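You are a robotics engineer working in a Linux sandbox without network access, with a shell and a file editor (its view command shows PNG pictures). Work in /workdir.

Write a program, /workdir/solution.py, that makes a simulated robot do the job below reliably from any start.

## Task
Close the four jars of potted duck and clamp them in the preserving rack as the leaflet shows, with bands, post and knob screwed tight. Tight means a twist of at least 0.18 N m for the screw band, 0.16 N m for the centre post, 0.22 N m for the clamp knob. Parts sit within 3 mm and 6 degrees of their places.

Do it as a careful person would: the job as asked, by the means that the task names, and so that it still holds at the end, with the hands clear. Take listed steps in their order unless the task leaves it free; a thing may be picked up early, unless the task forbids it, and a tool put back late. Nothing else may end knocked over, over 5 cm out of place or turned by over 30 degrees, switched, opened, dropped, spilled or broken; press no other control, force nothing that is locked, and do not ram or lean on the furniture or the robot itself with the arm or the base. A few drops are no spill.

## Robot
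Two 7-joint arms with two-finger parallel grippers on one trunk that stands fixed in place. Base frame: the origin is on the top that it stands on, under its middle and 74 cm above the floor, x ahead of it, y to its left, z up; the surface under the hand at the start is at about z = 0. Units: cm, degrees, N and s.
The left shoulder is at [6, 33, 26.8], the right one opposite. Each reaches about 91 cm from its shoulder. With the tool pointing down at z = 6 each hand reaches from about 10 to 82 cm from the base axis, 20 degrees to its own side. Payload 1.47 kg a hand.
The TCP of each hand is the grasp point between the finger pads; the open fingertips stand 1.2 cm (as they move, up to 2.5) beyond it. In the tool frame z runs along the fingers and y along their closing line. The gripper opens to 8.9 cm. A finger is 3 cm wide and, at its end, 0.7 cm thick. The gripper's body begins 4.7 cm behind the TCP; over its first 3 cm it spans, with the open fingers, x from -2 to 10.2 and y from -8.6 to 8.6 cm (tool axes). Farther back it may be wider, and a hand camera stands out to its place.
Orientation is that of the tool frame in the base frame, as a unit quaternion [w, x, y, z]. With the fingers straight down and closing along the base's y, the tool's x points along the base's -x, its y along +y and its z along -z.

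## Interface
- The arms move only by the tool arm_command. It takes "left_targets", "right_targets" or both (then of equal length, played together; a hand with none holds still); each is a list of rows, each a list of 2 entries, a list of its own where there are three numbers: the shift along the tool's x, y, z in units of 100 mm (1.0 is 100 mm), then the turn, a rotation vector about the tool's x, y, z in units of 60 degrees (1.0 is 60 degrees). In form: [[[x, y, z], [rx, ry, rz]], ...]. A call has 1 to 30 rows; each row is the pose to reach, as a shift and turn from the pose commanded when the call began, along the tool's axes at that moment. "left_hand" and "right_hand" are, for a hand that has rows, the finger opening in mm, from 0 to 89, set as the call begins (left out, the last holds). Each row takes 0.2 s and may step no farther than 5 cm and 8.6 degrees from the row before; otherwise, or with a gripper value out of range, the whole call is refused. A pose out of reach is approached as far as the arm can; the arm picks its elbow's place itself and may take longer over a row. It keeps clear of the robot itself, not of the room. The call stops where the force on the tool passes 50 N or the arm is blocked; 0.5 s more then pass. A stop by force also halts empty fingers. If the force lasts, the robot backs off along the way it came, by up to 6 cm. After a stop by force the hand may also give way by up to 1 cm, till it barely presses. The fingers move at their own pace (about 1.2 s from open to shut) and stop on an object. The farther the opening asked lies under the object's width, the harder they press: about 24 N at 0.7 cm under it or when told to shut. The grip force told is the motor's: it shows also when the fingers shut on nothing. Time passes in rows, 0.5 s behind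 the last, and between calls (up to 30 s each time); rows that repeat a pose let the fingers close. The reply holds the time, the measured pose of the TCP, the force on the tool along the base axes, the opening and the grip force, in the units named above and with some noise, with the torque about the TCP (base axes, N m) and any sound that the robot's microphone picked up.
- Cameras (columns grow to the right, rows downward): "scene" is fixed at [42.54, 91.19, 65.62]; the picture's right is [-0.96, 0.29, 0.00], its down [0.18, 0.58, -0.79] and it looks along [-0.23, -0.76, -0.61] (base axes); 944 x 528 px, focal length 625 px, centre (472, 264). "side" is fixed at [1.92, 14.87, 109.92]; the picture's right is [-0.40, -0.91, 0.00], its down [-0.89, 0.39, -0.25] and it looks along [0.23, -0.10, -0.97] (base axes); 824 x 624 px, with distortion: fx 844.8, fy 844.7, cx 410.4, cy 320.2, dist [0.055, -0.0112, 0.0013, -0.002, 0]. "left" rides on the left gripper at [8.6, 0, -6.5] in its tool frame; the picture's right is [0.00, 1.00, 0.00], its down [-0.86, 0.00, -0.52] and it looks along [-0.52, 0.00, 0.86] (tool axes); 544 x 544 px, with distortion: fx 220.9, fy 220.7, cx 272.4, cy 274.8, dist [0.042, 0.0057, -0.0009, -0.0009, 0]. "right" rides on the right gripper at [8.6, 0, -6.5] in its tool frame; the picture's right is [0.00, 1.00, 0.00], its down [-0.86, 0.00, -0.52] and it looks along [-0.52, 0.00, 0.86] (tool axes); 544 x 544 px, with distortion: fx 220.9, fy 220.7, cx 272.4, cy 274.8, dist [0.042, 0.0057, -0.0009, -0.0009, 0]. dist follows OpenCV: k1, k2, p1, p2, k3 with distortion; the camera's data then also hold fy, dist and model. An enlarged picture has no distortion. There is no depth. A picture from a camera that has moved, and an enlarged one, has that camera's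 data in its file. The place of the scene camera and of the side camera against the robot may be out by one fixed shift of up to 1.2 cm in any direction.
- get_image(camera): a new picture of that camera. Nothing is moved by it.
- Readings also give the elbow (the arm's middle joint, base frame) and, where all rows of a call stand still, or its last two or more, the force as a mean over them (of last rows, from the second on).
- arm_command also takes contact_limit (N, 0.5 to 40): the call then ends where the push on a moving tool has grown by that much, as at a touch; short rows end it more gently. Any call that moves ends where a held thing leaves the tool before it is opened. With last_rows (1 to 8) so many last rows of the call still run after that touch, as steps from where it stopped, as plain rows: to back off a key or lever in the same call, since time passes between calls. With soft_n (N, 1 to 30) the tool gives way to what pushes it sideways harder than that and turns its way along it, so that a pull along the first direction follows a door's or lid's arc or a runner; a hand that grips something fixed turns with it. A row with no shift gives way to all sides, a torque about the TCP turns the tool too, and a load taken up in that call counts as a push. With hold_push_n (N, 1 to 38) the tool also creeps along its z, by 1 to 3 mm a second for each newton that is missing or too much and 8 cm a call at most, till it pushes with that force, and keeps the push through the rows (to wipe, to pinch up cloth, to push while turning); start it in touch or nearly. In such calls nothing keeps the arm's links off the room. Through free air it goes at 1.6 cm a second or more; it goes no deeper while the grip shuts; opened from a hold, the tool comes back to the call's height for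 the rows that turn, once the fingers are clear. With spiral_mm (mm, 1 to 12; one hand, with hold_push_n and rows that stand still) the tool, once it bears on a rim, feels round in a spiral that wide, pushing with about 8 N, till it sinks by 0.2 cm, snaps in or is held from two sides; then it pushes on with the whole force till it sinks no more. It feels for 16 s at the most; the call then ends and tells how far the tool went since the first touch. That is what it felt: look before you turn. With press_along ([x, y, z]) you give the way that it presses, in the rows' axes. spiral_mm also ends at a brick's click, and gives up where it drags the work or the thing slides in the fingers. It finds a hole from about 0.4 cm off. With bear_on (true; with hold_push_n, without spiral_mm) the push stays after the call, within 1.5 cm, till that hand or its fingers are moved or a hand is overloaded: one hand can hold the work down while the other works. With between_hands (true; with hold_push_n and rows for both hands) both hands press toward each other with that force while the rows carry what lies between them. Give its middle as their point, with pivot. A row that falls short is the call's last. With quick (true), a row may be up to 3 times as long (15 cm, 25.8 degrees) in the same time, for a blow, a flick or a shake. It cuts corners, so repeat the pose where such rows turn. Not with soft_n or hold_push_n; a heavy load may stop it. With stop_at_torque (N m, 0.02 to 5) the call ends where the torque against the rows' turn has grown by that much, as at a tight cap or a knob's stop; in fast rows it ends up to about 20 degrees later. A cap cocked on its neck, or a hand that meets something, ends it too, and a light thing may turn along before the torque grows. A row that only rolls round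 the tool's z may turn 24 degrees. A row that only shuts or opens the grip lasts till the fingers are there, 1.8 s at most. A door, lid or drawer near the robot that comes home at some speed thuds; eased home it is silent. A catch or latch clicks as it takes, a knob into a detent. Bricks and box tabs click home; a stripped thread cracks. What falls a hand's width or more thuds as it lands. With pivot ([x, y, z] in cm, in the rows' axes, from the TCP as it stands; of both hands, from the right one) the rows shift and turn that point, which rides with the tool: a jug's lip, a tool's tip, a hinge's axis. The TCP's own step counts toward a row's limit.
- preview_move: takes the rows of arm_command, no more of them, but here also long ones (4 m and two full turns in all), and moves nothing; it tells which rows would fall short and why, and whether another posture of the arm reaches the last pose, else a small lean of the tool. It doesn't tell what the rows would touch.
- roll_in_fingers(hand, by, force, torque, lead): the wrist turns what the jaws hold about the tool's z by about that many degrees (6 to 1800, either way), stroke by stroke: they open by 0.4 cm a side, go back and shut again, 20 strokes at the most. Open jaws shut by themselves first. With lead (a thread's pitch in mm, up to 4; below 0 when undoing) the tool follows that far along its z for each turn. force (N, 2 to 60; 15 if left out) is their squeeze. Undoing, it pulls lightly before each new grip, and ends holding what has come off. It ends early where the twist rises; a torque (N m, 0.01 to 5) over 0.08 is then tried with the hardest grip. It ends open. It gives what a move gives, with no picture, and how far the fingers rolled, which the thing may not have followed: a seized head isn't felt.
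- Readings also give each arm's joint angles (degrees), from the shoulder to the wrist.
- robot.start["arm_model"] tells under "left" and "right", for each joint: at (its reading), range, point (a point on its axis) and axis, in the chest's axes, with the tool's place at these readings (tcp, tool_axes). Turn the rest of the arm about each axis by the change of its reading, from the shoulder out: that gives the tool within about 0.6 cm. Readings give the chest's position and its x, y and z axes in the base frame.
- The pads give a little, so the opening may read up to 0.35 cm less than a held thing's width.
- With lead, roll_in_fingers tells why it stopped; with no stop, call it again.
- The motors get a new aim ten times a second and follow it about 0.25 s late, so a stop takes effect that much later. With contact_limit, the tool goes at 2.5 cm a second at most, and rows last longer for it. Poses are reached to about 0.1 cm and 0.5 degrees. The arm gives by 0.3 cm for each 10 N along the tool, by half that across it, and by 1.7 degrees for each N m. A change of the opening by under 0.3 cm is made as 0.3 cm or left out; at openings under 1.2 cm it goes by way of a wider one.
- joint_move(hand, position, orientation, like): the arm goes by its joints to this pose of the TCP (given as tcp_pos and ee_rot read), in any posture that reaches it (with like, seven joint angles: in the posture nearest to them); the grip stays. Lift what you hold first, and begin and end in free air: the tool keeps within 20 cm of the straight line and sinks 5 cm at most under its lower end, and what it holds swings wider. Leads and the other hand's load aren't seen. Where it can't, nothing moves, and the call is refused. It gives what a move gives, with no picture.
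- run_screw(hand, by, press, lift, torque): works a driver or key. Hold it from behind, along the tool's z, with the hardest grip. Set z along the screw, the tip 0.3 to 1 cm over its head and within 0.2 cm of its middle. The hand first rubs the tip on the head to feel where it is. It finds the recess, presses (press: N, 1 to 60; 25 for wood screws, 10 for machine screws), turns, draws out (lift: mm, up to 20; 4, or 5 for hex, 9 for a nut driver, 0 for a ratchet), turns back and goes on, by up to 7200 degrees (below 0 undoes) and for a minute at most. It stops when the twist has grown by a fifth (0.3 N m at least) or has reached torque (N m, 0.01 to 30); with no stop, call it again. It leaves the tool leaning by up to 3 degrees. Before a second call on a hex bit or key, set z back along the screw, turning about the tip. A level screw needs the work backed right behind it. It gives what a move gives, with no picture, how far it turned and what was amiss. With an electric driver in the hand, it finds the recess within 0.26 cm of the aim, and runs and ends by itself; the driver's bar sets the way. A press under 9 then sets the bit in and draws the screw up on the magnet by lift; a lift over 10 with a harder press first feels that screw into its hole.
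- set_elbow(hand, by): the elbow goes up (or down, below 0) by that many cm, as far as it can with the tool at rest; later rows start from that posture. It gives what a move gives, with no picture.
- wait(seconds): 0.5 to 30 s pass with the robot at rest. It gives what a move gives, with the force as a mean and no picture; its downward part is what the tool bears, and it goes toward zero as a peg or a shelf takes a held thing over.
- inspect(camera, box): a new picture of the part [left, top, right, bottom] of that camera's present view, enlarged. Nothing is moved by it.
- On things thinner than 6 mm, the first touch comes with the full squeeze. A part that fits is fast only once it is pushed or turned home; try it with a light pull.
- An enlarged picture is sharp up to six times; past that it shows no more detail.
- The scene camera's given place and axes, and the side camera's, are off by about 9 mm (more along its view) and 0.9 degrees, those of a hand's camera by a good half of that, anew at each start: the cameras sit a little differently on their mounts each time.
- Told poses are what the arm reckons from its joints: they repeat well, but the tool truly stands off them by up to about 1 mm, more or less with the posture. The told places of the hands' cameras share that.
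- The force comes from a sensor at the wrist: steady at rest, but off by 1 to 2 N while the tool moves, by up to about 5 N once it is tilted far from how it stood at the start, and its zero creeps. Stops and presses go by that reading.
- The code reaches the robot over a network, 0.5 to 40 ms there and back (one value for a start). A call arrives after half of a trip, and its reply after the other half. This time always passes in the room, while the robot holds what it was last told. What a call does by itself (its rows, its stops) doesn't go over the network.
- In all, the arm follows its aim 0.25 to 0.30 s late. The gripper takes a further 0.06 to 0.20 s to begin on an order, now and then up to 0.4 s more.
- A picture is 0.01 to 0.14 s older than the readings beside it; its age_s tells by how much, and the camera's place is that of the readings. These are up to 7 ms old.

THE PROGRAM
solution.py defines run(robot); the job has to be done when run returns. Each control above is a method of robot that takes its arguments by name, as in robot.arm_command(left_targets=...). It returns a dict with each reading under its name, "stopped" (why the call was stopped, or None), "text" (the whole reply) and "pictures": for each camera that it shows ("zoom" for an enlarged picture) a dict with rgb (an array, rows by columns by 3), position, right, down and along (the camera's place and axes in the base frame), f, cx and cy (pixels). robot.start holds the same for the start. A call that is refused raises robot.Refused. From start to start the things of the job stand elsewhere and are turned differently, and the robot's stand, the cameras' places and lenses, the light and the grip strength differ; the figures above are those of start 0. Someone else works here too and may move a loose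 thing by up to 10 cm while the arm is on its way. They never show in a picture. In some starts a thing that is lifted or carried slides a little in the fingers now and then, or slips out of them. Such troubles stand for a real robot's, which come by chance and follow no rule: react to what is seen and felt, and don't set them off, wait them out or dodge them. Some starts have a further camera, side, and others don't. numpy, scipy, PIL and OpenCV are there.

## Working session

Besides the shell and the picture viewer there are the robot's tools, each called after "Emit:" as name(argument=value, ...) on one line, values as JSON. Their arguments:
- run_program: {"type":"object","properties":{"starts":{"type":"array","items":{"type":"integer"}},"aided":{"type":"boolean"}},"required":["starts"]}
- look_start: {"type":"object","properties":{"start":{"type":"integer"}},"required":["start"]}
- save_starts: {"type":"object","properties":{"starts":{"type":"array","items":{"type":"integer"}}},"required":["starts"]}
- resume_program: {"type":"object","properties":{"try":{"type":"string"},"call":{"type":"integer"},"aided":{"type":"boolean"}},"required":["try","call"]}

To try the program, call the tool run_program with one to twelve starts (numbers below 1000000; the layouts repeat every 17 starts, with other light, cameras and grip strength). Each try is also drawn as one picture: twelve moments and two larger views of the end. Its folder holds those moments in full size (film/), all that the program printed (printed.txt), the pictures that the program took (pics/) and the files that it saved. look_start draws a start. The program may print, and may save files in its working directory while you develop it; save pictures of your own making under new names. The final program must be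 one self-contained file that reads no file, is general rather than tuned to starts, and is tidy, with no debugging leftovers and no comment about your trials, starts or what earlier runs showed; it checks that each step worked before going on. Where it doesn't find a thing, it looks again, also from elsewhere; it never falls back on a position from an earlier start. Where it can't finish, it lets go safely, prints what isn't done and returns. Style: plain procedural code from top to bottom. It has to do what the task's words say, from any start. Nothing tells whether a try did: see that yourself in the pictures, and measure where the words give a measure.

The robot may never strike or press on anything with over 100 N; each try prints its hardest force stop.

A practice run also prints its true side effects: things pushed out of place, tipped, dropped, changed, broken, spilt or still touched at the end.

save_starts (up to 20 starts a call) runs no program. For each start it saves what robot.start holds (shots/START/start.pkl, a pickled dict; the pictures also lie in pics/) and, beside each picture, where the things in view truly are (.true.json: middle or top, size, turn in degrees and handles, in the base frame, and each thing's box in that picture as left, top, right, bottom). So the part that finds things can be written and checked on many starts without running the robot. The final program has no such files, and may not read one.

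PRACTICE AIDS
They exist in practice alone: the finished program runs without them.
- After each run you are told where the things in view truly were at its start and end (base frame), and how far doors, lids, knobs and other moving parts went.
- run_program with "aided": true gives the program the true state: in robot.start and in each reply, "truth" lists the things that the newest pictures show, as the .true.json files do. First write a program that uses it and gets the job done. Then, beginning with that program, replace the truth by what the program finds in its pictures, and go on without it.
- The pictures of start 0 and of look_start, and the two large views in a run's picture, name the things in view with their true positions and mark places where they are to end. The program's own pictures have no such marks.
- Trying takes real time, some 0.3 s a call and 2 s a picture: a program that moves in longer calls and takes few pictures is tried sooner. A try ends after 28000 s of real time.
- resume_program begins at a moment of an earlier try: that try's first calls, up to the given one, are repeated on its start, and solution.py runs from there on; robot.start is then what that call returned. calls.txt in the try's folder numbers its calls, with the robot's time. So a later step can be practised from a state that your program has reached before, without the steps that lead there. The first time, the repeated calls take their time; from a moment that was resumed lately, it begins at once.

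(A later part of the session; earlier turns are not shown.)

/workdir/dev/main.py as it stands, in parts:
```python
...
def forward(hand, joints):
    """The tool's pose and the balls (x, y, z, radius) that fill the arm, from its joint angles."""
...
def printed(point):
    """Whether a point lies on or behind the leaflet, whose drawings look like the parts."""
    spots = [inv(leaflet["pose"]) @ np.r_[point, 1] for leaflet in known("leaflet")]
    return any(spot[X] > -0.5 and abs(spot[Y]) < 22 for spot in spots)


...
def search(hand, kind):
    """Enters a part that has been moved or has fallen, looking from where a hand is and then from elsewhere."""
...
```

```bash
cd /workdir && grep REFUSED runs/025_start*/printed.txt | sed 's/.*like.: //' | cut -c1-330 | head -12; grep -A22 Traceback runs/025_start3/printed.txt | cut -c1-200; for s in 5 8; do echo "=== $s"; grep -E "DROP|TRUTH after drop|FINDS|pass_over|INSTALL FAILED|STEP FAILED|>> put_down|pick_up|<< set_on|find_rack|Traceback" runs/025_start$s/printed.txt | grep -v "<< pick_up True" | grep -v "TRUTH p" | cut -c1-230 | awk '/DROP/{p=1} p{print} /<< set_on True/{p=0}' | awk -v s=$s '{t=substr($0,2,4)+0} (s==8||t>800){print}' ; done | cut -c1-170 | head -130
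```

```text
[12.8, 20.9, 1.4, 145.5, 110.9, 115.2, 44.5]} it found no way there; nothing moved
[12.8, 20.9, 1.4, 145.5, 110.9, 115.2, 44.5]} it found no way there; nothing moved
[12.8, 20.9, 1.4, 145.5, 110.9, 115.2, 44.5]} it found no way there; nothing moved
[47.6, -20.9, -0.9, 137.9, 15.2, 31.6, 130.0]} it found no way there; nothing moved
[13.8, 21.3, 0.5, 145.2, 111.1, 115.9, 44.5]} it found no way there; nothing moved
[13.8, 21.3, 0.5, 145.2, 111.1, 115.9, 44.5]} it found no way there; nothing moved
[13.8, 21.3, 0.5, 145.2, 111.1, 115.9, 44.5]} it found no way there; nothing moved
[14.3, 21.6, 0.1, 144.9, 111.0, 116.4, 14.5]} it found no way there; nothing moved
[14.3, 21.6, 0.1, 144.9, 111.0, 116.4, 14.5]} it found no way there; nothing moved
[14.3, 21.6, 0.1, 144.9, 111.0, 116.4, 14.5]} it found no way there; nothing moved
[14.1, 31.1, -1.7, 130.7, 97.9, 123.1, -62.0]} it found no way there; nothing moved
[14.1, 31.1, -1.7, 130.7, 97.9, 123.1, -62.0]} it found no way there; nothing moved
Traceback (most recent call last):
  File "solution.py", line 1454, in run
    try: _run(robot)
         ~~~~^^^^^^^
  File "solution.py", line 1355, in run
    assemble()
    ~~~~~~~~^^
  File "solution.py", line 1339, in assemble
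    screw_home(install("knob", cross, up(1.8)))
               ~~~~~~~^^^^^^^^^^^^^^^^^^^^^^^^
  File "solution.py", line 1482, in install
    try: return _install(kind, seat, offset)
                ~~~~~~~~^^^^^^^^^^^^^^^^^^^^
  File "solution.py", line 1418, in g
    _log('>>', name, show(*a, **k)); r = f(*a, **k)
                                         ~^^^^^^^^^
  File "solution.py", line 1138, in install
    if pick_up(hand, thing, grip, joints) and steep(grip):
       ~~~~~~~^^^^^^^^^^^^^^^^^^^^^^^^^^^
  File "solution.py", line 1420, in g
    if isinstance(r, (bool, np.bool_)) and not r: _alltruth(name)
                                                  ~~~~~~~~~^^^^^^
  File "solution.py", line 1403, in _alltruth
=== 5
[ 803] DROP lid from [  8.8  -11.64  19.17] speed 10
[ 805] TRUTH after drop []
[ 805] << set_on False
[ 806] FINDS right lid ['[ 9.45 -9.8   0.75] lean 179 0.96 ', '[ 9.39 -9.89  0.36] lean 47 0.71 ']
[ 806] >> pick_up left lid [ 9.44 -9.8   1.4 ] lean 178.8 pitch 180
[ 849] >> pass_over left
[ 872] << pass_over True
[ 893] << set_on True
[ 956] DROP band from [ 46.32 -21.75  19.43] speed 4
[ 958] TRUTH after drop [('band', [32.5, 5.8, 2.0], -97.0, 0), ('band', [51.8, -12.4, 1.7], 67.0, 16), ('band', [38.8, -12.7, 2.0], 90.0, 0), ('band', [53.5, -29.2, 1.1],
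[ 958] << set_on False
[ 959] FINDS left band ['[ 53.45 -29.26   1.19] lean 1 0.90 TRUE off [ 0.05  0.06 -0.09] tilt 0 yaw 42.0']
[ 959] >> pick_up left band [ 38.7  -12.85   0.57] lean 1.2 pitch 0
[1017] << set_on True
[1097] DROP band from [ 50.75 -11.03  19.48] speed 5
[1100] TRUTH after drop [('band', [32.5, 5.8, 2.0], -97.0, 0), ('band', [40.0, -11.3, 2.0], 127.0, 180), ('band', [40.3, 27.0, 7.8], -126.0, 0), ('band', [53.5, -29.2, 1.
[1100] << set_on False
[1101] FINDS right band ['[ 40.16 -11.31   1.92] lean 180 0.95 TRUE off [-0.16  0.01  0.08] tilt 180 yaw 127.0', '[ 40.64 -11.21   2.34] lean 24 0.71 TRUE off [-0.64 -0.0
[1101] >> pick_up right band [ 40.16 -11.32   2.97] lean 179.9 pitch 180
[1138] >> pass_over right
[1143] << pass_over False
[1143] >> put_down right
[1162] >> pick_up left band [ 36.1  -11.33   3.01] lean 180.0 pitch 180
[1198] >> pass_over left
[1220] << pass_over True
[1241] << set_on True
[1430] DROP band from [46.86 -2.09 19.45] speed 9
[1432] TRUTH after drop [('band', [32.9, 17.4, 7.8], 31.0, 0), ('band', [31.8, 25.8, 7.8], 164.0, 0), ('band', [40.3, 27.0, 7.8], -126.0, 0), ('band', [47.4, -1.1, 2.8], 
[1432] << set_on False
[1433] FINDS right band ['[47.57 -1.09  2.92] lean 22 0.92 TRUE off [-0.17 -0.01 -0.12] tilt 22 yaw 46.0']
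[1433] >> pick_up right band [47.18 -1.09  1.94] lean 21.9 pitch 0
[1485] << set_on True
=== 8
[ 188] DROP post from [35.87 24.3  14.3 ] speed 7
[ 190] TRUTH after drop [('post', [29.6, 20.9, 1.3], 120.0, 90)]
[ 190] << set_on False
[ 191] FINDS left post ['[29.65 20.84  1.12] lean 87 0.70 TRUE off [-0.05  0.06  0.18] tilt 90 yaw 120.0', '[51.45  9.55  7.1 ] lean 40 0.62 TRUE off [-21.85  11.35  -5.8
[ 207] FINDS left post ['[29.74 20.87  1.32] lean 89 0.69 TRUE off [-0.14  0.03 -0.02] tilt 90 yaw 120.0']
[ 231] FINDS left post ['[29.91 20.84  1.38] lean 91 0.72 TRUE off [-0.31  0.06 -0.08] tilt 90 yaw 120.0']
[ 231] INSTALL FAILED post no post is to be seen within reach
[ 231] >> pick_up right jar [26.67 27.91  0.96] lean 0.3 pitch 0
[ 283] DROP jar from [30.85 22.94 17.02] speed 5
[ 285] TRUTH after drop [('jar', [24.8, 39.5, 4.5], -159.0, 0), ('jar', [38.4, 24.4, 2.6], 87.0, 90), ('jar', [42.9, 40.6, 4.5], -64.0, 0), ('jar', [42.3, 29.3, 4.5], -13
[ 285] << set_on False
[ 286] FINDS right jar ['[38.43 24.29  2.69] lean 89 0.79 TRUE off [-0.03  0.11 -0.09] tilt 90 yaw 87.0']
[ 286] >> pick_up left jar [42.84 40.58  1.06] lean 0.2 pitch 10
[ 392] << set_on True
[ 478] DROP jar from [25.7  32.89 16.66] speed 9
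[ 480] TRUTH after drop [('jar', [16.9, 41.2, 3.6], -148.0, 180), ('jar', [38.4, 24.4, 2.6], 87.0, 90), ('jar', [38.0, 15.0, 4.3], -67.0, 0), ('jar', [29.4, 15.1, 4.3], 7
[ 480] << set_on False
[ 481] FINDS left jar []
[ 505] FINDS left jar ['[ 33.26 -12.44   4.39] lean 26 0.51 TRUE off [-3.86 27.54 -0.09] tilt 0 yaw 76.0']
[ 540] FINDS left jar ['[17.33 41.34  5.89] lean 11 0.60 TRUE off [-0.43 -0.14 -2.29] tilt 180 yaw -148.0']
[ 570] FINDS right jar ['[16.68 41.87  2.75] lean 86 0.51 TRUE off [ 0.22 -0.67  0.85] tilt 180 yaw -148.0']
[ 600] FINDS right jar []
[ 632] FINDS left jar []
[ 653] FINDS left jar []
[ 677] FINDS right jar []
[ 700] FINDS right jar []
[ 700] >> pick_up left jar [16.94 40.78  2.35] lean 10.9 pitch 20
[ 738] << pick_up False
[ 738] >> pick_up left jar [17.09 40.94  1.97] lean 4.6 pitch 30
[ 748] << pick_up False
[ 750] FINDS left jar []
[ 773] FINDS left jar []
[ 806] FINDS left jar ['[17.13 41.16  5.6 ] lean 14 0.60 TRUE off [-0.23  0.04 -2.  ] tilt 180 yaw -148.0', '[16.46 40.38  4.85] lean 150 0.79 TRUE off [ 0.44  0.82 -1.25
[ 806] >> pick_up left jar [17.58 41.8   7.96] lean 149.8 pitch 165
[ 841] << pick_up False
[ 841] >> pick_up left jar [15.33 39.95  7.49] lean 178.3 pitch 150
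[ 849] << pick_up False
[ 849] >> pick_up left jar [17.05 41.31  7.29] lean 178.3 pitch 150
[ 872] >> pass_over left
[ 878] << pass_over False
[ 878] >> put_down left
[ 895] >> pick_up left jar [20.89 41.06  8.11] lean 179.7 pitch 150
[ 908] << pick_up False
[ 908] >> pick_up left jar [19.63 41.24  7.51] lean 164.9 pitch 150
[ 934] >> pass_over left
[ 940] << pass_over False
[ 940] >> put_down left
[ 959] >> pick_up left jar [19.76 41.19  7.24] lean 179.8 pitch 150
[ 985] >> pass_over left
[ 992] << pass_over False
[ 992] >> put_down left
[1011] >> pick_up right jar [19.78 41.15  7.38] lean 179.8 pitch 120
[1041] >> pass_over right
[1048] << pass_over False
[1048] >> put_down right
[1065] >> pick_up right jar [23.77 41.38  8.64] lean 179.3 pitch 150
[1094] >> pass_over right
[1105] << pass_over False
[1105] >> put_down right
[1123] >> pick_up left jar [24.02 37.14  8.03] lean 179.6 pitch 150
[1156] >> pass_over left
[1164] << pass_over False
[1164] >> put_down left
[1186] >> pick_up right jar [24.04 36.95  8.2 ] lean 179.7 pitch 150
[1219] >> pass_over right
[1229] << pass_over False
[1229] >> put_down right
[1247] >> pick_up left jar [34.84 24.5   2.65] lean 89.4 pitch 60
[1285] << set_on False
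[1285] >> put_down left
[1318] >> find_rack_again 
[1323] << find_rack_again 
[1323] INSTALL FAILED jar the jar could not be put in its place
[1323] >> pick_up left jar [34.83 32.53  0.88] lean 0.1 pitch 0
[1376] << set_on True
[1415] DROP lid from [16.25 -2.87 19.17] speed 7
[1417] TRUTH after drop [('lid', [26.2, -6.0, 1.6], -90.0, 0), ('lid', [23.3, -13.1, 1.6], 147.0, 0), ('lid', [11.9, -15.2, 0.7], -120.0, 0), ('lid', [16.3, -0.7, 0.7], 1
[1417] << set_on False
[1418] FINDS right lid ['[16.38 -0.72  0.62] lean 11 0.68 TRUE off [-0.08  0.02  0.08] tilt 0 yaw 171.0', '[ 67.16 -29.71   3.48] lean 151 0.67 TRUE off [-43.86  16.61  -
[1440] FINDS left lid ['[29.55 15.19  9.44] lean 2 0.78 TRUE off [-13.25 -15.89  -8.74] tilt 0 yaw 171.0', '[16.62 -0.54  1.3 ] lean 25 0.82 TRUE off [-0.32 -0.16 -0.6 ] 
[1440] >> pick_up left lid [ 23.48 -13.26   0.62] lean 0.7 pitch 0
[1501] << set_on True
[1534] DROP lid from [26.67 -2.74 19.17] speed 11
[1537] TRUTH after drop [('lid', [29.9, -0.6, 1.2], -103.0, 165), ('lid', [38.0, 14.9, 7.9], 11.0, 0), ('lid', [11.9, -15.2, 0.7], -120.0, 0), ('lid', [16.3, -0.7, 0.7], 
[1537] << set_on False
[1538] FINDS left lid ['[29.97 -0.52  1.3 ] lean 165 0.90 TRUE off [-0.07 -0.08 -0.1 ] tilt 165 yaw -103.0', '[29.96 -0.56  1.11] lean 17 0.80 TRUE off [-0.06 -0.04  0.09
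[1538] >> pick_up left lid [29.96 -0.35  1.93] lean 165.0 pitch 165
[1579] >> pass_over left
[1584] << pass_over False
[1584] >> put_down left
[1600] >> pick_up right lid [25.79 -0.42  2.45] lean 179.9 pitch 180
[1632] << pick_up False
[1632] >> pick_up right lid [25.89  0.01  1.88] lean 167.2 pitch 180
[1664] >> pass_over right
[1672] << pass_over False
[1672] >> put_down right
```

```bash
cd /workdir && grep -A28 Traceback runs/025_start3/printed.txt | tail -6| cut -c1-200; for s in 0 3 5 8; do echo "=== $s"; awk '/>> pass_over/{p=1;n=0; print prev} p&&/REFUSED|joint|pass_over|STOP/{print} /<< pass_over/{p=0} /arm_c|joint/{prev=$0}' runs/025_start$s/printed.txt | sed -E "s/'orientation.*'like'//; s/gap.*Tz [-0-9.]+//" | uniq -f2 | cut -c1-190 | head -46; done
```

```text
    _log('TRUTH', tag, [(t['name'].split()[-1], t['centre'], t['yaw'], t['tilt']) for t in r['truth'] if not kinds or t['name'].split()[-1] in kinds])
                                                             ~^^^^^^^
KeyError: 'yaw'
[2034]    thing rack  [39.55 10.31  0.35] lean 0 score 0.91
[2034]    thing leaflet  [53.35 11.83 -0.56] lean 2 score 0.81
[2034]    thing cross fitted [39.58 10.35  9.73] lean 0 score 0.97
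=== 0
[ 763] arm_c r  [2.95, -17.85, 22.0] q [84, -57, 17, 158, 7, 92, -29]    
[ 763] >> pass_over right
[ 767] joint r  [20.83, -9.56, 27.33] q [41, 5, -11, 119, 30, 118, -77]    
[ 769] joint r  [38.62, -1.37, 26.6] q [7, 21, 3, 136, 95, 111, -101]    
[ 772] joint l  [38.02, 10.22, 32.86] q [34, -32, -23, 145, 55, 61, 46]    
[ 786] << pass_over True
[1040] arm_c l  [28.06, 4.06, 22.03] q [53, -21, -1, 140, 1, 60, -38]    
[1040] >> pass_over left
[1044] joint r  [28.0, -74.03, 36.0] q [-79, -2, 17, 98, 1, 85, 0]    
[1047] joint l  [38.23, 0.45, 27.19] q [24, 13, -12, 142, 102, 106, -127]    
[1050] joint r  [37.96, -9.93, 32.77] q [27, -30, -16, 145, 59, 64, 14]    
[1064] << pass_over True
[1165] arm_c r  [38.19, -0.56, 21.98] q [37, 2, 8, 115, 0, 68, -15]    
[1165] >> pass_over right
[1168] joint l  [28.0, 73.99, 36.01] q [-38, -2, -23, 98, -1, 85, 1]    
[1168] REFUSED joint_move {'hand': 'right', 'position': [38.0, -0.3, 26.7], : [12.8, 20.9, 1.4, 145.5, 110.9, 115.2, 44.5]} it found no way there; nothing moved
[1172] << pass_over False
[1223] arm_c l  [42.07, 7.41, 21.91] q [25, -5, 10, 124, 1, 61, -26]    
[1223] >> pass_over left
[1225] joint r  [27.96, -73.96, 35.98] q [-78, -3, 16, 98, 1, 84, 0]    
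[1228] joint l  [38.03, 0.35, 27.1] q [65, -8, -48, 149, 101, 75, 19]    
[1231] joint r  [37.99, -11.48, 27.02] q [-1, -7, -6, 152, 84, 93, -69]    
[1244] << pass_over True
=== 3
[ 634] arm_c r  [50.35, 22.61, 21.82] q [54, 46, 2, 54, -14, 71, -31]    
[ 634] >> pass_over right
[ 638] joint l  [27.97, 73.98, 35.96] q [-46, -2, -15, 98, 0, 84, 0]    
[ 638] REFUSED joint_move {'hand': 'right', 'position': [37.6, 3.1, 30.4], : [47.6, -20.9, -0.9, 137.9, 15.2, 31.6, 130.0]} it found no way there; nothing moved
[ 643] joint r  [37.61, 3.07, 30.45] q [44, -21, 2, 138, 18, 32, 128]    
[ 646] joint l  [37.96, 12.13, 34.04] q [30, -32, -22, 144, 53, 66, -28]    
[ 662] << pass_over True
[1332] arm_c r  [40.94, -28.89, 22.0] q [0, -22, 7, 140, 2, 62, -25]    
[1332] >> pass_over right
[1335] joint l  [27.98, 73.97, 35.97] q [-34, -3, -27, 98, -1, 84, 1]   DIFF 18  
[1335] REFUSED joint_move {'hand': 'right', 'position': [38.0, -0.3, 26.8], : [13.8, 21.3, 0.5, 145.2, 111.1, 115.9, 44.5]} it found no way there; nothing moved
[1338] << pass_over False
[1387] arm_c r  [40.9, -28.99, 22.03] q [11, -23, -4, 141, -2, 62, 143]    
[1387] >> pass_over right
[1390] joint l  [27.98, 73.97, 35.97] q [-34, -3, -27, 98, -1, 84, 1]   DIFF 18  
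[1390] REFUSED joint_move {'hand': 'right', 'position': [38.0, -0.2, 26.8], : [14.3, 21.6, 0.1, 144.9, 111.0, 116.4, 14.5]} it found no way there; nothing moved
[1394] << pass_over False
[1452] arm_c l  [40.91, -28.71, 22.03] q [59, 38, 2, 69, -2, 58, 2]    
[1452] >> pass_over left
[1454] joint r  [28.01, -74.01, 36.0] q [-75, -2, 13, 98, 0, 85, 0]    
[1458] joint l  [38.24, 0.6, 27.09] q [24, 13, -13, 142, 102, 106, 53]    
[1461] joint r  [37.92, -9.94, 32.8] q [27, -30, -16, 145, 59, 64, 14]    
[1476] << pass_over True
[1996] arm_c r  [62.07, -45.55, 21.96] q [-8, 12, -7, 108, 11, 49, 143]    
[1996] >> pass_over right
[1999] joint l  [28.02, 74.06, 35.97] q [-44, -2, -17, 98, 0, 85, 0]    
[1999] REFUSED joint_move {'hand': 'right', 'position': [38.4, -0.5, 26.5], : [14.1, 31.1, -1.7, 130.7, 97.9, 123.1, -62.0]} it found no way there; nothing moved
[2004] << pass_over False
=== 5
[ 637] arm_c l  [19.04, -3.04, 22.0] q [68, -16, 2, 135, 0, 61, -65]    
[ 637] >> pass_over left
[ 640] joint r  [27.96, -74.05, 36.04] q [-79, -2, 16, 98, 1, 84, -1]    
[ 643] joint l  [38.04, 1.19, 27.01] q [14, -6, 0, 150, 102, 82, -130]    
[ 646] joint r  [37.98, -11.77, 26.97] q [2, -7, -9, 152, 84, 93, -39]    
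[ 660] << pass_over True
[ 849] arm_c l  [9.15, -9.84, 21.97] q [-11, 32, 107, 124, -33, 70, 82]    
[ 849] >> pass_over left
[ 853] joint l  [23.55, -4.37, 27.54] q [11, 21, 39, 97, 26, 104, 89]    
[ 855] joint l  [38.03, 1.09, 27.14] q [32, -7, -17, 150, 101, 79, 65]    
[ 858] joint r  [38.08, -11.83, 26.99] q [3, -7, -10, 152, 84, 93, -25]    
[ 872] << pass_over True
[1138] arm_c r  [39.91, -11.38, 21.99] q [32, -12, 1, 131, 0, 61, 138]    
[1138] >> pass_over right
[1138] REFUSED joint_move {'hand': 'right', 'position': [38.0, -0.3, 26.9], : [13.4, 21.5, 0.8, 144.8, 110.7, 116.2, 149.5]} it found no way there; nothing moved
[1143] << pass_over False
[1198] arm_c l  [35.95, -11.23, 22.01] q [55, 13, 1, 102, 0, 65, 86]    
[1198] >> pass_over left
[1200] joint r  [27.96, -74.05, 36.07] q [-78, -2, 15, 98, 1, 84, -1]    
[1203] joint l  [38.01, 0.32, 27.05] q [21, -6, -5, 149, 103, 80, 5]    
[1206] joint r  [38.0, -11.53, 27.0] q [0, -7, -6, 152, 84, 93, -84]    
[1220] << pass_over True
=== 8
[ 872] arm_c l  [17.18, 41.49, 21.95] q [-41, -40, 2, 152, 2, 98, 1]    
[ 872] >> pass_over left
[ 872] REFUSED joint_move {'hand': 'left', 'position': [38.3, -1.5, 30.3], : [29.8, 31.1, -14.9, 125.3, 103.0, 131.3, -122.5]} it found no way there; nothing moved
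[ 878] << pass_over False
[ 934] arm_c l  [20.86, 41.26, 22.02] q [26, -65, -43, 151, -24, 100, -148]    
[ 934] >> pass_over left
[ 934] REFUSED joint_move {'hand': 'left', 'position': [38.2, -1.5, 30.2], : [24.0, 23.7, -9.2, 132.1, 103.3, 121.4, 45.5]} it found no way there; nothing moved
[ 940] << pass_over False
[ 985] arm_c l  [20.23, 41.09, 21.97] q [-23, -38, 7, 151, -7, 95, -22]    
[ 985] >> pass_over left
[ 985] REFUSED joint_move {'hand': 'left', 'position': [38.3, -1.4, 30.3], : [28.9, 25.1, -14.1, 132.5, 106.0, 125.1, -134.5]} it found no way there; nothing moved
[ 992] << pass_over False
[1041] arm_c r  [20.74, 40.71, 21.81] q [63, 57, 1, 50, 62, 74, -101]    
[1041] >> pass_over right
[1043] joint l  [28.0, 74.0, 35.99] q [-49, -2, -13, 98, -1, 84, 1]    
[1043] REFUSED joint_move {'hand': 'right', 'position': [38.7, -0.7, 30.8], : [10.7, 36.9, 4.0, 108.3, 82.6, 129.8, 41.5]} it found no way there; nothing moved
[1048] << pass_over False
[1094] arm_c r  [24.32, 40.78, 22.01] q [57, 58, 31, 42, -1, 67, 120]    
[1094] >> pass_over right
[1097] joint l  [28.01, 73.99, 35.99] q [-48, -2, -13, 98, -1, 84, 1]    
[1097] REFUSED joint_move {'hand': 'right', 'position': [38.3, 1.5, 30.3], : [22.6, 30.5, -7.3, 124.6, 100.0, 128.1, -123.5]} it found no way there; nothing moved
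[1103] joint r  [32.86, 13.38, 29.73] q [24, 34, 15, 84, 57, 104, 7]    
[1103] REFUSED joint_move {'hand': 'right', 'position': [38.3, 1.5, 30.3], : [22.6, 30.5, -7.3, 124.6, 100.0, 128.1, -123.5]} it found no way there; nothing moved
[1105] << pass_over False
[1156] arm_c l  [24.48, 36.76, 21.98] q [-13, -38, 17, 150, -7, 90, 145]    
[1156] >> pass_over left
[1159] joint r  [28.01, -73.99, 35.99] q [-77, -2, 15, 98, 1, 84, 0]    
[1159] REFUSED joint_move {'hand': 'left', 'position': [38.4, -1.5, 30.3], : [19.7, 31.1, -3.7, 125.0, 100.3, 127.7, 56.0]} it found no way there; nothing moved
[1164] << pass_over False
[1219] arm_c r  [24.29, 36.52, 21.97] q [61, 42, 12, 65, 21, 60, -71]    
[1219] >> pass_over right
[1221] joint l  [27.97, 73.99, 35.99] q [-47, -2, -14, 98, 0, 85, 0]    
[1221] REFUSED joint_move {'hand': 'right', 'position': [38.4, 1.5, 30.4], : [17.5, 30.2, -1.7, 125.5, 99.6, 126.1, 56.5]} it found no way there; nothing moved
[1226] joint r  [32.24, 15.14, 29.44] q [34, 31, 4, 87, 63, 102, 3]    
[1226] REFUSED joint_move {'hand': 'right', 'position': [38.4, 1.5, 30.4], : [17.5, 30.2, -1.7, 125.5, 99.6, 126.1, 56.5]} it found no way there; nothing moved
[1229] << pass_over False
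[1579] arm_c l  [29.66, -0.54, 21.99] q [52, -13, 4, 133, -2, 57, -48]    
[1579] >> pass_over left
[1579] REFUSED joint_move {'hand': 'left', 'position': [38.6, 1.0, 26.6], : [5.4, 24.7, 5.4, 133.3, 94.3, 113.1, -88.0]} it found no way there; nothing moved
[1584] << pass_over False
[1664] arm_c r  [25.85, 0.26, 21.99] q [58, -6, 4, 124, -5, 74, -26]    
[1664] >> pass_over right
[1668] joint r  [31.92, -0.29, 27.25] q [25, 24, 0, 98, 46, 116, 49]    
[1668] REFUSED joint_move {'hand': 'right', 'position': [38.0, -1.0, 26.5], : [13.4, 21.1, -0.7, 145.5, 109.4, 116.0, 104.5]} it found no way there; nothing moved
[1672] << pass_over False
[1722] arm_c r  [25.95, -3.94, 22.0] q [52, -22, 4, 140, 1, 62, 99]    
```

```bash
cd /workdir && sed -i "s/t\['centre'\], t\['yaw'\], t\['tilt'\]) for t in r\['truth'\]/t['centre'], t.get('yaw'), t.get('tilt')) for t in r['truth']/" dev/trace.py && cat > dev/t_ref.py <<'E'
import sys,re,glob,ast; sys.path.insert(0,'dev')
from main import *
np.set_printoptions(precision=0,suppress=True,linewidth=200)
ok=[];bad=[]
for f in glob.glob('runs/02[0345]*/printed.txt'):
    last={}
    for l in open(f):
        m=re.search(r"REFUSED joint_move {'hand': '(\w+)'.*'like': (\[.*?\])} (.*)",l)
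        if m: bad.append((m[1],ast.literal_eval(m[2]),last.get(m[1][0]),m[3][:30],f[5:17]))
        m=re.match(r"\[ *\d+\] (joint|arm_c) (\w) .* q (\[.*?\])",l)
        if m:
            q=ast.literal_eval(m[3]); last[m[2]]=q
            if m[1]=='joint': ok.append(('left' if m[2]=='l' else 'right',q))
seen=set()
for h,q,fr,why,f in bad:
    k=(h,tuple(np.round(np.array(q[:6])/3)))
    if k in seen: continue
    seen.add(k)
    p,b=forward(h,np.array(q)); print('BAD',f,h[0],np.array(q),'from',fr,'elbow',b[0,:3],'wrist',b[2,:3],b[3,:3],why)
print(len(ok))
seen=set()
for h,q in ok:
    k=(h,tuple(np.round(np.array(q[:6])/4)))
    if k in seen: continue
    seen.add(k)
    p,b=forward(h,np.array(q))
    if q[5]>108 or (abs(q[4])>90 and q[5]>95): print('ok',h[0],np.array(q),'elbow',b[0,:3],'wrist',b[2,:3],b[3,:3])
E
python dev/t_ref.py | cut -c1-200
```

```text
BAD 025_start8/p l [  30.   31.  -15.  125.  103.  131. -122.] from [-41, -40, 2, 152, 2, 98, 1] elbow [24. 24. 49.] wrist [45. 22. 22.] [46. 15. 18.] it found no way there; nothing
BAD 025_start8/p l [ 24.  24.  -9. 132. 103. 121.  46.] from [26, -65, -43, 151, -24, 100, -148] elbow [21. 27. 52.] wrist [42. 23. 24.] [44. 16. 19.] it found no way there; nothing
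BAD 025_start8/p l [  29.   25.  -14.  132.  106.  125. -134.] from [-23, -38, 7, 151, -7, 95, -22] elbow [22. 26. 51.] wrist [42. 23. 23.] [44. 16. 19.] it found no way there; nothing
BAD 025_start8/p r [ 11.  37.   4. 108.  83. 130.  42.] from [63, 57, 1, 50, 62, 74, -101] elbow [ 27. -29.  47.] wrist [ 52. -21.  23.] [ 52. -14.  20.] it found no way there; nothing
BAD 025_start8/p r [  23.   30.   -7.  125.  100.  128. -124.] from [57, 58, 31, 42, -1, 67, 120] elbow [ 24. -26.  49.] wrist [ 45. -22.  22.] [ 46. -15.  18.] it found no way there; nothing
BAD 025_start8/p l [ 20.  31.  -4. 125. 100. 128.  56.] from [-13, -38, 17, 150, -7, 90, 145] elbow [25. 27. 49.] wrist [45. 22. 21.] [46. 14. 18.] it found no way there; nothing
BAD 025_start8/p r [ 18.  30.  -2. 126. 100. 126.  56.] from [61, 42, 12, 65, 21, 60, -71] elbow [ 24. -27.  49.] wrist [ 45. -22.  21.] [ 46. -15.  18.] it found no way there; nothing
BAD 025_start8/p l [ -54.    9.   45.  121.   16.  108. -158.] from [81, 24, -17, 98, -20, 112, 152] elbow [14. 37. 55.] wrist [46. 41. 41.] [48. 39. 33.] it found no way there; nothing
BAD 025_start8/p l [ -24.   15.   11.  110.   26.  107. -152.] from [74, 10, -22, 111, -31, 108, 144] elbow [18. 37. 54.] wrist [50. 45. 40.] [53. 43. 33.] it found no way there; nothing
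BAD 025_start8/p l [ -50.    4.   53.  125.   15.  109. -163.] from [74, 10, -22, 112, -31, 108, 144] elbow [13. 34. 56.] wrist [44. 32. 41.] [46. 30. 33.] it found no way there; nothing
BAD 025_start8/p l [ -10.   13.   -4.  114.   40.  100. -145.] from [74, 10, -22, 112, -31, 108, 144] elbow [18. 35. 54.] wrist [49. 43. 40.] [53. 42. 33.] it found no way there; nothing
BAD 025_start8/p l [  5.  25.   5. 133.  94. 113. -88.] from [52, -13, 4, 133, -2, 57, -48] elbow [23. 31. 51.] wrist [42. 26. 22.] [44. 20. 17.] it found no way there; nothing
BAD 025_start8/p r [ 13.  21.  -1. 146. 109. 116. 104.] from [25, 24, 0, 98, 46, 116, 49] elbow [ 21. -29.  52.] wrist [ 36. -26.  21.] [ 38. -20.  16.] it found no way there; nothing
BAD 025_start8/p r [  15.   22.   -2.  145.  110.  117. -106.] from [52, -22, 4, 140, 1, 62, 99] elbow [ 21. -29.  52.] wrist [ 36. -26.  21.] [ 38. -20.  16.] it found no way there; nothing
BAD 025_start8/p l [ 23.  22. -10. 146. 111. 119. -14.] from [58, -9, 4, 128, 0, 61, 77] elbow [21. 28. 52.] wrist [36. 26. 21.] [38. 20. 16.] it found no way there; nothing
BAD 025_start8/p r [ 14.  21.  -2. 145. 110. 116.  -0.] from [50, -22, 5, 140, 2, 62, -142] elbow [ 21. -29.  52.] wrist [ 36. -26.  21.] [ 38. -20.  16.] it found no way there; nothing
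BAD 025_start8/p l [ 13.  22.  -1. 145. 109. 117.  89.] from [59, -9, 3, 128, 1, 61, 16] elbow [21. 30. 52.] wrist [36. 26. 20.] [38. 20. 15.] it found no way there; nothing
BAD 025_start8/p l [ 16.  20.  -1. 146. 112. 115. 120.] from [52, 1, 16, 117, 0, 62, -8] elbow [20. 29. 53.] wrist [36. 25. 21.] [38. 19. 16.] it found no way there; nothing
BAD 025_start8/p l [ 20.  21.  -5. 146. 112. 117. -60.] from [53, 2, 15, 116, -1, 62, 143] elbow [21. 28. 52.] wrist [36. 25. 21.] [38. 19. 16.] it found no way there; nothing
BAD 025_start8/p l [ 18.  21.  -4. 146. 112. 117. -60.] from [62, 2, 6, 116, 0, 62, -82] elbow [21. 29. 52.] wrist [36. 25. 21.] [38. 19. 16.] it found no way there; nothing
BAD 025_start8/p r [  13.   21.    1.  145.  111.  116. -136.] from [18, 11, -1, 114, 46, 110, -98] elbow [ 21. -29.  52.] wrist [ 36. -25.  21.] [ 38. -19.  16.] it found no way there; nothing
BAD 020_start9/p r [ 74.  38.   4.  68.  -1.  64. 106.] from [12, -59, 13, 145, 13, 88, 64] elbow [ 12. -12.  47.] wrist [19. 23. 45.] [21. 30. 43.] it found no way there; nothing
BAD 020_start9/p l [ 76.  14.   4. 103. -19.  61.  89.] from [37, -24, 2, 141, 1, 62, 142] elbow [ 9. 21. 54.] wrist [ 14. -12.  46.] [ 15. -20.  43.] it found no way there; nothing
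BAD 020_start9/p l [74. 43.  1. 58.  7. 72. 88.] from [37, -24, 2, 141, 1, 62, 142] elbow [13. 10. 45.] wrist [ 22. -24.  45.] [ 24. -31.  43.] it found no way there; nothing
BAD 020_start9/p l [ 75.  28.   2.  88.   4.  42. -64.] from [44, -16, 0, 136, 11, 56, -69] elbow [11. 15. 50.] wrist [ 19. -18.  42.] [ 21. -26.  42.] it found no way there; nothing
BAD 020_start9/p r [ 11. -46.  31. 167. -79.  27. 115.] from [-55, -38, 20, 150, -160, -67, 146] elbow [-12. -34.  50.] wrist [ 18. -20.  38.] [ 20. -13.  33.] it found no way there; nothing
BAD 020_start9/p r [44. 23. -2. 87.  6. 90. 13.] from [-55, -38, 20, 150, -160, -67, 146] elbow [ 18. -22.  52.] wrist [44.  1. 48.] [48.  6. 42.] it found no way there; nothing
BAD 020_start9/p r [ 14. -48.  20. 169. -99.  18.  82.] from [-55, -38, 20, 150, -160, -67, 146] elbow [-12. -36.  50.] wrist [ 18. -23.  38.] [ 19. -17.  33.] it found no way there; nothing
BAD 020_start9/p r [ 52.  16.   1.  97. -15.  80. -46.] from [-55, -38, 20, 150, -160, -67, 146] elbow [ 14. -23.  54.] wrist [35.  5. 47.] [39. 10. 42.] it found no way there; nothing
BAD 020_start9/p r [ 39.   2.  -3. 118.  23.  58.  86.] from [-55, -38, 20, 150, -160, -67, 146] elbow [ 11. -29.  56.] wrist [38. -9. 45.] [44. -5. 42.] it found no way there; nothing
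BAD 020_start9/p l [ 75.  28.   1.  88.   4.  43. 116.] from [21, -61, 11, 148, 6, 83, 78] elbow [11. 15. 50.] wrist [ 19. -18.  42.] [ 21. -26.  42.] it found no way there; nothing
BAD 020_start9/p l [74. 44.  0. 57.  7. 73. 88.] from [21, -61, 11, 148, 6, 83, 78] elbow [13. 10. 44.] wrist [ 22. -24.  46.] [ 24. -32.  43.] it found no way there; nothing
BAD 020_start9/p l [72. 47.  1. 52. 19. 82. 86.] from [16, -57, 7, 144, 13, 91, 58] elbow [13.  9. 43.] wrist [ 24. -24.  45.] [ 25. -32.  42.] it found no way there; nothing
BAD 020_start15/ l [ 76.   8.   4. 111.  -1.  51.   5.] from [15, -25, 0, 142, 0, 62, -98] elbow [ 8. 24. 55.] wrist [14. -9. 45.] [ 15. -17.  43.] it found no way there; nothing
BAD 020_start15/ l [  73.   22.    3.   90.    8.   74. -122.] from [15, -25, 0, 142, 0, 62, -98] elbow [10. 18. 52.] wrist [ 19. -16.  47.] [ 21. -23.  43.] it found no way there; nothing
BAD 020_start4/p l [ 82.  16.  -2.  98.  -0.  67. 125.] from [67, -24, 2, 132, 1, 71, 9] elbow [ 8. 20. 54.] wrist [ 14. -14.  47.] [ 15. -21.  44.] it found no way there; nothing
BAD 023_start102 r [ 67.   3.  -8. 109.  -5.  95. -14.] from [114, -39, 6, 151, -4, 97, -16] elbow [  9. -27.  56.] wrist [27.  2. 50.] [31.  7. 44.] it found no way there; nothing
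BAD 020_start12/ r [75. 25.  1. 98. -4. 37. 88.] from [71, 24, -1, 96, 1, 40, 134] elbow [ 10. -16.  51.] wrist [18. 16. 39.] [20. 24. 39.] it found no way there; nothing
BAD 020_start7/p l [ 38. -10.   3. 129. -21.  83. 140.] from [70, -2, 4, 120, 8, 91, -168] elbow [ 6. 33. 57.] wrist [31. 11. 46.] [36.  7. 41.] it found no way there; nothing
BAD 020_start6/p r [  73.   42.   -0.   58.    0.   80. -122.] from [9, -52, 10, 142, 11, 89, -51] elbow [ 13. -10.  45.] wrist [23. 23. 47.] [25. 30. 44.] it found no way there; nothing
BAD 020_start6/p l [ 78.  14.   0. 102.   5.  54. 150.] from [34, -35, 4, 149, 3, 65, 131] elbow [ 8. 21. 54.] wrist [ 15. -12.  45.] [ 17. -20.  43.] it found no way there; nothing
BAD 020_start6/p l [76. 25. -0. 85. 10. 73. 72.] from [46, -28, -1, 147, 8, 54, -44] elbow [10. 16. 51.] wrist [ 19. -17.  47.] [ 20. -25.  43.] it found no way there; nothing
BAD 025_start0/p r [ 13.  21.   1. 146. 111. 115.  44.] from [37, 2, 8, 115, 0, 68, -15] elbow [ 21. -29.  52.] wrist [ 36. -25.  21.] [ 38. -19.  16.] it found no way there; nothing
BAD 020_start13/ r [  74.   46.    0.   52.   -1.   83. -136.] from [11, -51, 10, 141, 11, 89, -57] elbow [13. -9. 43.] wrist [22. 24. 47.] [24. 32. 44.] it found no way there; nothing
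BAD 020_start13/ l [ 82.  15.  -4. 101.  10.  60. 119.] from [29, -37, 2, 151, 2, 66, -6] elbow [ 8. 21. 54.] wrist [ 15. -13.  46.] [ 16. -21.  43.] it found no way there; nothing
BAD 020_start13/ l [74. 25. -0. 86. 19. 76. 68.] from [10, -61, 2, 145, 10, 98, 42] elbow [11. 17. 51.] wrist [ 20. -17.  46.] [ 22. -24.  42.] it found no way there; nothing
BAD 025_start3/p r [ 48. -21.  -1. 138.  15.  32. 130.] from [54, 46, 2, 54, -14, 71, -31] elbow [  2. -37.  56.] wrist [ 26. -12.  47.] [32. -7. 49.] it found no way there; nothing
BAD 025_start3/p r [ 14.  31.  -2. 131.  98. 123. -62.] from [-8, 12, -7, 108, 11, 49, 143] elbow [ 25. -28.  49.] wrist [ 43. -25.  19.] [ 44. -18.  15.] it found no way there; nothing
3710
ok r [ 47  46   4  51   4 113  13] elbow [ 23. -15.  43.] wrist [45. 12. 47.] [48. 16. 41.]
ok r [ 56  47   4  43  -5 114   3] elbow [ 20. -12.  43.] wrist [38. 17. 51.] [41. 22. 45.]
ok l [ 81  24 -17  98 -20 112 152] elbow [10. 17. 52.] wrist [ 25. -13.  41.] [ 29. -14.  33.]
ok l [ 50  19 -40 109  -9 112 157] elbow [17. 25. 53.] wrist [50. 21. 41.] [52. 23. 33.]
ok r [ 25  24   0  98  46 116  49] elbow [ 21. -26.  51.] wrist [ 51. -12.  40.] [52. -7. 33.]
ok l [ 35  19 -17 103  51 114  35] elbow [19. 26. 53.] wrist [50. 16. 42.] [52. 12. 35.]
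ok l [ 30  19 -12 103  51 113 -55] elbow [19. 27. 53.] wrist [51. 17. 42.] [52. 12. 35.]
ok r [ 22  11  -5 114  47 110  74] elbow [ 16. -29.  55.] wrist [ 47. -20.  41.] [ 49. -16.  35.]
ok r [ 27  10 -10 114  48 110 103] elbow [ 15. -29.  55.] wrist [ 47. -20.  42.] [ 49. -15.  36.]
ok l [ 28  18  -9 103  50 112 -70] elbow [19. 27. 53.] wrist [50. 17. 42.] [52. 12. 36.]
ok r [ 18  11  -1 114  46 110 -98] elbow [ 16. -30.  55.] wrist [ 47. -20.  41.] [ 49. -16.  35.]
ok l [ 44  44   0  58  -3 123  -5] elbow [23. 16. 44.] wrist [49. -8. 45.] [ 51. -10.  37.]
ok r [ 60  42   5  58  -5 111  -4] elbow [ 17. -12.  45.] wrist [33. 19. 47.] [35. 23. 40.]
ok r [  9 -73 -15 146 -28 116 -40] elbow [-20. -38.  40.] wrist [ 11. -40.  57.] [ 18. -42.  53.]
ok l [ 18 -74 -18 144 -27 120 -34] elbow [-19.  43.  40.] wrist [11. 42. 57.] [18. 42. 53.]
ok l [ 44  47   0  52  -3 125  -5] elbow [24. 16. 43.] wrist [49. -9. 45.] [ 52. -11.  38.]
ok r [ 31  14  46  96 -12 110 -71] elbow [ 13. -24.  54.] wrist [21. 10. 52.] [22. 14. 46.]
ok l [ -58   41   28   85   16  126 -148] elbow [20. 51. 46.] wrist [49. 67. 35.] [52. 64. 28.]
ok l [-91  22  72  98 -20 134  52] elbow [11. 46. 53.] wrist [44. 57. 52.] [45. 57. 44.]
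ok l [-124   28   97  103  -12  122   56] elbow [ 3. 47. 53.] wrist [34. 63. 55.] [38. 63. 48.]
ok r [ 49  39   2  62   0 109   1] elbow [ 21. -16.  46.] wrist [43. 11. 47.] [46. 15. 41.]
ok l [ 40  34   2  72  -1 115   1] elbow [22. 20. 48.] wrist [48. -4. 46.] [51. -6. 39.]
ok l [-83  -4  38 109  22 114 -55] elbow [ 9. 35. 56.] wrist [34. 60. 54.] [38. 61. 48.]
ok r [  8 -10 -52 115  33 128 -30] elbow [  5. -37.  56.] wrist [ 30. -61.  53.] [ 35. -59.  46.]
ok r [ 129   63 -116  170  117  118 -126] elbow [ -6. -11.  42.] wrist [ 23. -27.  33.] [ 29. -26.  28.]
ok r [ 24  12 -10 110  63 130 -11] elbow [ 17. -29.  54.] wrist [ 49. -22.  43.] [ 49. -15.  38.]
ok r [ 50  44   0  54   6 112  12] elbow [ 22. -15.  44.] wrist [44. 12. 47.] [47. 17. 41.]
ok l [-74   2  28 104  19 115 -54] elbow [10. 38. 56.] wrist [34. 63. 54.] [38. 64. 47.]
ok l [ 39  31   0  79   2 116   4] elbow [21. 21. 49.] wrist [48. -1. 45.] [51. -3. 37.]
ok r [ 41   5 -11 119  30 118 -77] elbow [ 12. -29.  56.] wrist [ 41. -13.  43.] [41. -9. 35.]
ok r [   7   21    3  136   95  111 -101] elbow [ 21. -31.  52.] wrist [ 41. -27.  24.] [ 43. -21.  19.]
ok l [  24   13  -12  142  102  106 -127] elbow [17. 29. 54.] wrist [38. 26. 27.] [41. 21. 21.]
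ok r [-41 -42  -7 145  44 109 -43] elbow [ -6. -23.  52.] wrist [ 18. -48.  52.] [ 25. -49.  47.]
ok r [ 47  45   4  53   3 112  12] elbow [ 22. -15.  44.] wrist [45. 12. 47.] [48. 16. 40.]
```

```bash
cd /workdir && awk '/\[ 724\] >> search/{p=1} p{print} /FINDS right lid/{if(p)exit}' runs/025_start0/printed.txt | cut -c1-420 | grep -E "fit#|FINDS"; awk '/\[1417\] >> search/{p=1} p{print} /FINDS left lid/{if(p)exit}' runs/025_start8/printed.txt | cut -c1-400 | grep -E "fit#|FINDS" | cut -c1-120; ls runs/025_start0 | head -5
```

```text
[ 725]   fit#218 lid [ 54.49 -47.78   2.11] lean 152.9 score 0.80 delta [ 0.48 -0.16  0.06  1.42  0.97  0.  ] TRUE off [-51.    29.66  -0.83] tilt 180 yaw 125.0
[ 725]   fit#219 lid [ 54.59 -47.79   2.07] lean 152.9 score 0.75 delta [-0.21 -0.25  0.03 -1.32 27.11  0.  ] TRUE off [-51.09  29.68  -0.79] tilt 180 yaw 125.0
[ 725]   fit#220 lid [ 56.11 -44.52   1.23] lean 153.5 score 0.79 delta [-0.14  0.19  0.32  1.29  0.74 -0.  ] TRUE off [-52.62  26.39   0.05] tilt 180 yaw 125.0
[ 725]   fit#221 lid [ 56.01 -44.45   1.29] lean 153.5 score 0.75 delta [-0.45  0.2   0.41 -1.78 26.41  0.  ] TRUE off [-52.52  26.33  -0.01] tilt 180 yaw 125.0
[ 725]   fit#222 lid [  3.17 -18.15   1.46] lean 179.6 score 0.84 delta [-0.02 -0.07  0.23  0.99  0.93  0.  ] TRUE off [ 0.04  0.05 -0.11] tilt 180 yaw 125.0
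[ 725]   fit#223 lid [  3.17 -18.15   1.47] lean 179.6 score 0.84 delta [-0.01 -0.09  0.23  0.02  0.39  0.  ] TRUE off [ 0.04  0.05 -0.12] tilt 180 yaw 125.0
[ 725]   fit#224 lid [ 46.73 -44.28   2.74] lean 151.6 score 0.63 delta [-0.15  0.74 -1.68 -1.5  -3.02 -0.  ] TRUE off [-43.22  26.13  -1.47] tilt 180 yaw 125.0
[ 725]   fit#225 lid [ 46.65 -44.68   2.75] lean 152.0 score 0.60 delta [-1.6   0.19 -1.22 -5.35 27.44  0.  ] TRUE off [-43.15  26.52  -1.47] tilt 180 yaw 125.0
[ 725]   fit#226 lid [57.23 -5.36  1.82] lean 153.0 score 0.72 delta [-0.05  0.21  0.24  0.67  0.24 -0.  ] TRUE off [-28.64  17.16   6.66] tilt 0 yaw 47.0
[ 725]   fit#227 lid [56.82 -4.83  2.22] lean 153.9 score 0.55 delta [-0.11  0.72 -0.02 -4.54 25.71  0.  ] TRUE off [-28.24  16.58   6.27] tilt 0 yaw 47.0
[ 725]   fit#228 lid [ 53.78 -50.13   2.42] lean 152.7 score 0.76 delta [-0.13  0.41 -0.88 -0.72 -1.12  0.  ] TRUE off [-50.28  32.02  -1.14] tilt 180 yaw 125.0
[ 725]   fit#229 lid [ 53.86 -50.19   2.38] lean 152.8 score 0.72 delta [-1.23  0.33 -0.52 -1.32 27.21  0.  ] TRUE off [-50.36  32.07  -1.1 ] tilt 180 yaw 125.0
[ 725]   fit#230 lid [ 55.8  -51.1    1.36] lean 152.4 score 0.77 delta [ 0.    0.27  0.01 -0.04 -0.05 -0.  ] TRUE off [-52.3   32.99  -0.08] tilt 180 yaw 125.0
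[ 725]   fit#231 lid [ 55.96 -51.28   1.27] lean 152.3 score 0.74 delta [-0.76  0.07  0.24 -0.5  27.65 -0.  ] TRUE off [-52.46  33.18   0.  ] tilt 180 yaw 125.0
[ 725]   fit#232 lid [ 35.49 -54.3    0.36] lean 26.4 score 0.59 delta [ 0.27  0.05  0.36  0.09 -0.48  0.  ] TRUE off [-32.41  36.47  -0.24] tilt 180 yaw 125.0
[ 725]   fit#233 lid [ 35.5  -54.33   0.35] lean 26.4 score 0.55 delta [ 0.09  0.41  0.41 24.25 10.55  0.  ] TRUE off [-32.41  36.5   -0.23] tilt 180 yaw 125.0
[ 725] FINDS right lid ['[ 54.2  -47.76   1.53] lean 153 0.87 TRUE off [-51.    29.66  -0.83] tilt 180 yaw 125.0', '[ 55.82 -44.49   0.65] lean 153 0.86 TRUE off [-52.62  26.39   0.05] tilt 180 yaw 125.0', '[  3.16 -18.15   0.81] lean 180 0.91 TRUE off [ 0.04  0.05 -0.11] tilt 180 yaw 125.0', '[ 46.42 -44.23   2.17] lean 152 0.70 TRUE off [-43.22  26.13  -1.47] tilt 180 yaw 125.0', '[56.94 -5.36  1.24] lean 153 0.79 
[1418]   fit#337 lid [16.49 -0.65  0.01] lean 11.4 score 0.68 delta [ 0.09  0.04 -0.23  1.12 -5.28 -0.  ] TRUE off [-0.0
[1418]   fit#338 lid [16.49 -0.66 -0.01] lean 11.3 score 0.68 delta [  0.22   0.16  -0.24   5.29 -10.03  -0.  ] TRUE off
[1418]   fit#339 lid [ 56.44 -29.7    0.46] lean 142.3 score 0.50 delta [-1.12  1.77  0.02  0.92  1.3  -0.  ] TRUE off [
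[1418]   fit#340 lid [ 54.48 -31.83  -0.57] lean 139.1 score 0.48 delta [ 0.27 -0.4   1.86  0.44 40.91  0.  ] TRUE off [
[1418]   fit#341 lid [ 67.64 -20.8    3.02] lean 147.6 score 0.44 delta [-0.06  0.27 -1.79  8.77  0.58  0.  ] TRUE off [
[1418]   fit#342 lid [ 67.55 -21.1    2.89] lean 149.7 score 0.42 delta [-1.57 -0.16 -1.19 -0.53 30.27 -0.  ] TRUE off [
[1418]   fit#343 lid [ 63.19 -30.01   0.45] lean 145.4 score 0.32 delta [-0.8   1.24  1.31  0.99  1.6   0.  ] TRUE off [
[1418]   fit#344 lid [ 63.58 -30.38   2.04] lean 148.3 score 0.34 delta [-1.06  0.87  0.16  0.32 31.65  0.  ] TRUE off [
[1418]   fit#345 lid [ 67.72 -29.67   4.08] lean 150.4 score 0.40 delta [-0.07  1.11 -1.68  1.79 -0.82  0.  ] TRUE off [
[1418]   fit#346 lid [ 67.47 -29.7    4.05] lean 151.2 score 0.60 delta [-1.32  1.01 -1.23  0.86 28.75 -0.  ] TRUE off [
[1418]   fit#347 lid [ 65.17 -20.39   4.49] lean 147.6 score 0.45 delta [-0.16 -0.51 -1.6   7.05  0.4  -0.  ] TRUE off [
[1418]   fit#348 lid [ 64.91 -20.19   4.65] lean 147.8 score 0.39 delta [-1.38 -0.33 -1.24  6.24 31.54  0.  ] TRUE off [
[1418]   fit#349 lid [31.9   3.92  8.23] lean 8.9 score 0.40 delta [-0.27 -0.14  0.39 -5.23  4.95 -0.  ] TRUE off [ -5.7
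[1418]   fit#350 lid [32.16  4.13  7.94] lean 6.0 score 0.41 delta [-0.    0.04  0.1  -2.43  5.46  0.  ] TRUE off [ -6.0
[1418]   fit#351 lid [26.5  46.3   2.35] lean 157.6 score 0.45 delta [-0.47  0.25 -0.03 16.76 -1.55  0.  ] TRUE off [-10
[1418]   fit#352 lid [25.86 45.72  2.33] lean 167.5 score 0.47 delta [ 0.   -0.21  0.09 12.03  3.29  0.  ] TRUE off [ -9
[1418] FINDS right lid ['[16.38 -0.72  0.62] lean 11 0.68 TRUE off [-0.08  0.02  0.08] tilt 0 yaw 171.0', '[ 67.16 -29.7
[1440]   fit#353 lid [29.55 15.21  8.79] lean 1.7 score 0.78 delta [0.02 0.01 0.69 5.1  0.05 0.  ] TRUE off [-13.25 -15.
[1440]   fit#354 lid [29.55 15.21  8.79] lean 1.7 score 0.78 delta [ 0.02 -0.03  0.69  1.72 -0.15 -0.  ] TRUE off [-13.2
[1440]   fit#355 lid [16.43 -0.75  0.71] lean 25.4 score 0.82 delta [-0.05 -0.15 -0.62 -5.07  3.5   0.  ] TRUE off [-0.3
[1440]   fit#356 lid [16.72 -0.35  1.1 ] lean 5.1 score 0.78 delta [-0.21 -0.19 -0.08 -0.81  5.01  0.  ] TRUE off [-0.48
[1440]   fit#357 lid [ 12.62 -14.41   1.17] lean 4.5 score 0.81 delta [-0.07 -0.22 -0.33 -1.14  1.09 -0.  ] TRUE off [-0
[1440]   fit#358 lid [ 12.51 -14.56   1.  ] lean 1.8 score 0.83 delta [-0.22 -0.44 -0.49  1.71 -0.68 -0.  ] TRUE off [-0
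[1440]   fit#359 lid [29.44  7.92  8.48] lean 10.6 score 0.59 delta [-0.    0.08  0.74 -9.1   1.42  0.  ] TRUE off [ -3.
[1440]   fit#360 lid [29.44  7.92  8.5 ] lean 10.6 score 0.59 delta [ -0.     0.07   0.75 -10.5    1.47  -0.  ] TRUE off
[1440]   fit#361 lid [24.34 36.17 10.11] lean 167.6 score 0.56 delta [-0.19 -0.42 -0.77 -9.33  7.03  0.  ] TRUE off [ -7
[1440]   fit#362 lid [24.26 36.23  9.91] lean 179.1 score 0.57 delta [-0.16 -0.35 -0.57 -0.79  0.43  0.  ] TRUE off [ -7
[1440]   fit#363 lid [24.97 34.2   9.36] lean 160.1 score 0.55 delta [ 0.07 -0.11  0.07 -5.66  0.68 -0.  ] TRUE off [ -8
[1440]   fit#364 lid [24.76 34.04  9.27] lean 160.3 score 0.58 delta [  0.17  -0.55   0.22 -19.14  -4.8    0.  ] TRUE of
[1440]   fit#365 lid [5.89 0.4  1.86] lean 149.9 score 0.46 delta [-0.08  0.1   0.18  4.97 -6.99  0.  ] TRUE off [10.09 
[1440]   fit#366 lid [5.85 0.41 1.85] lean 152.7 score 0.43 delta [  0.4    0.07   0.24   2.66 -27.18  -0.  ] TRUE off [
[1440] FINDS left lid ['[29.55 15.19  9.44] lean 2 0.78 TRUE off [-13.25 -15.89  -8.74] tilt 0 yaw 171.0', '[16.62 -0.54
calls.txt
film
film.png
fit001_rack.jpg
fit002_rack.jpg
```

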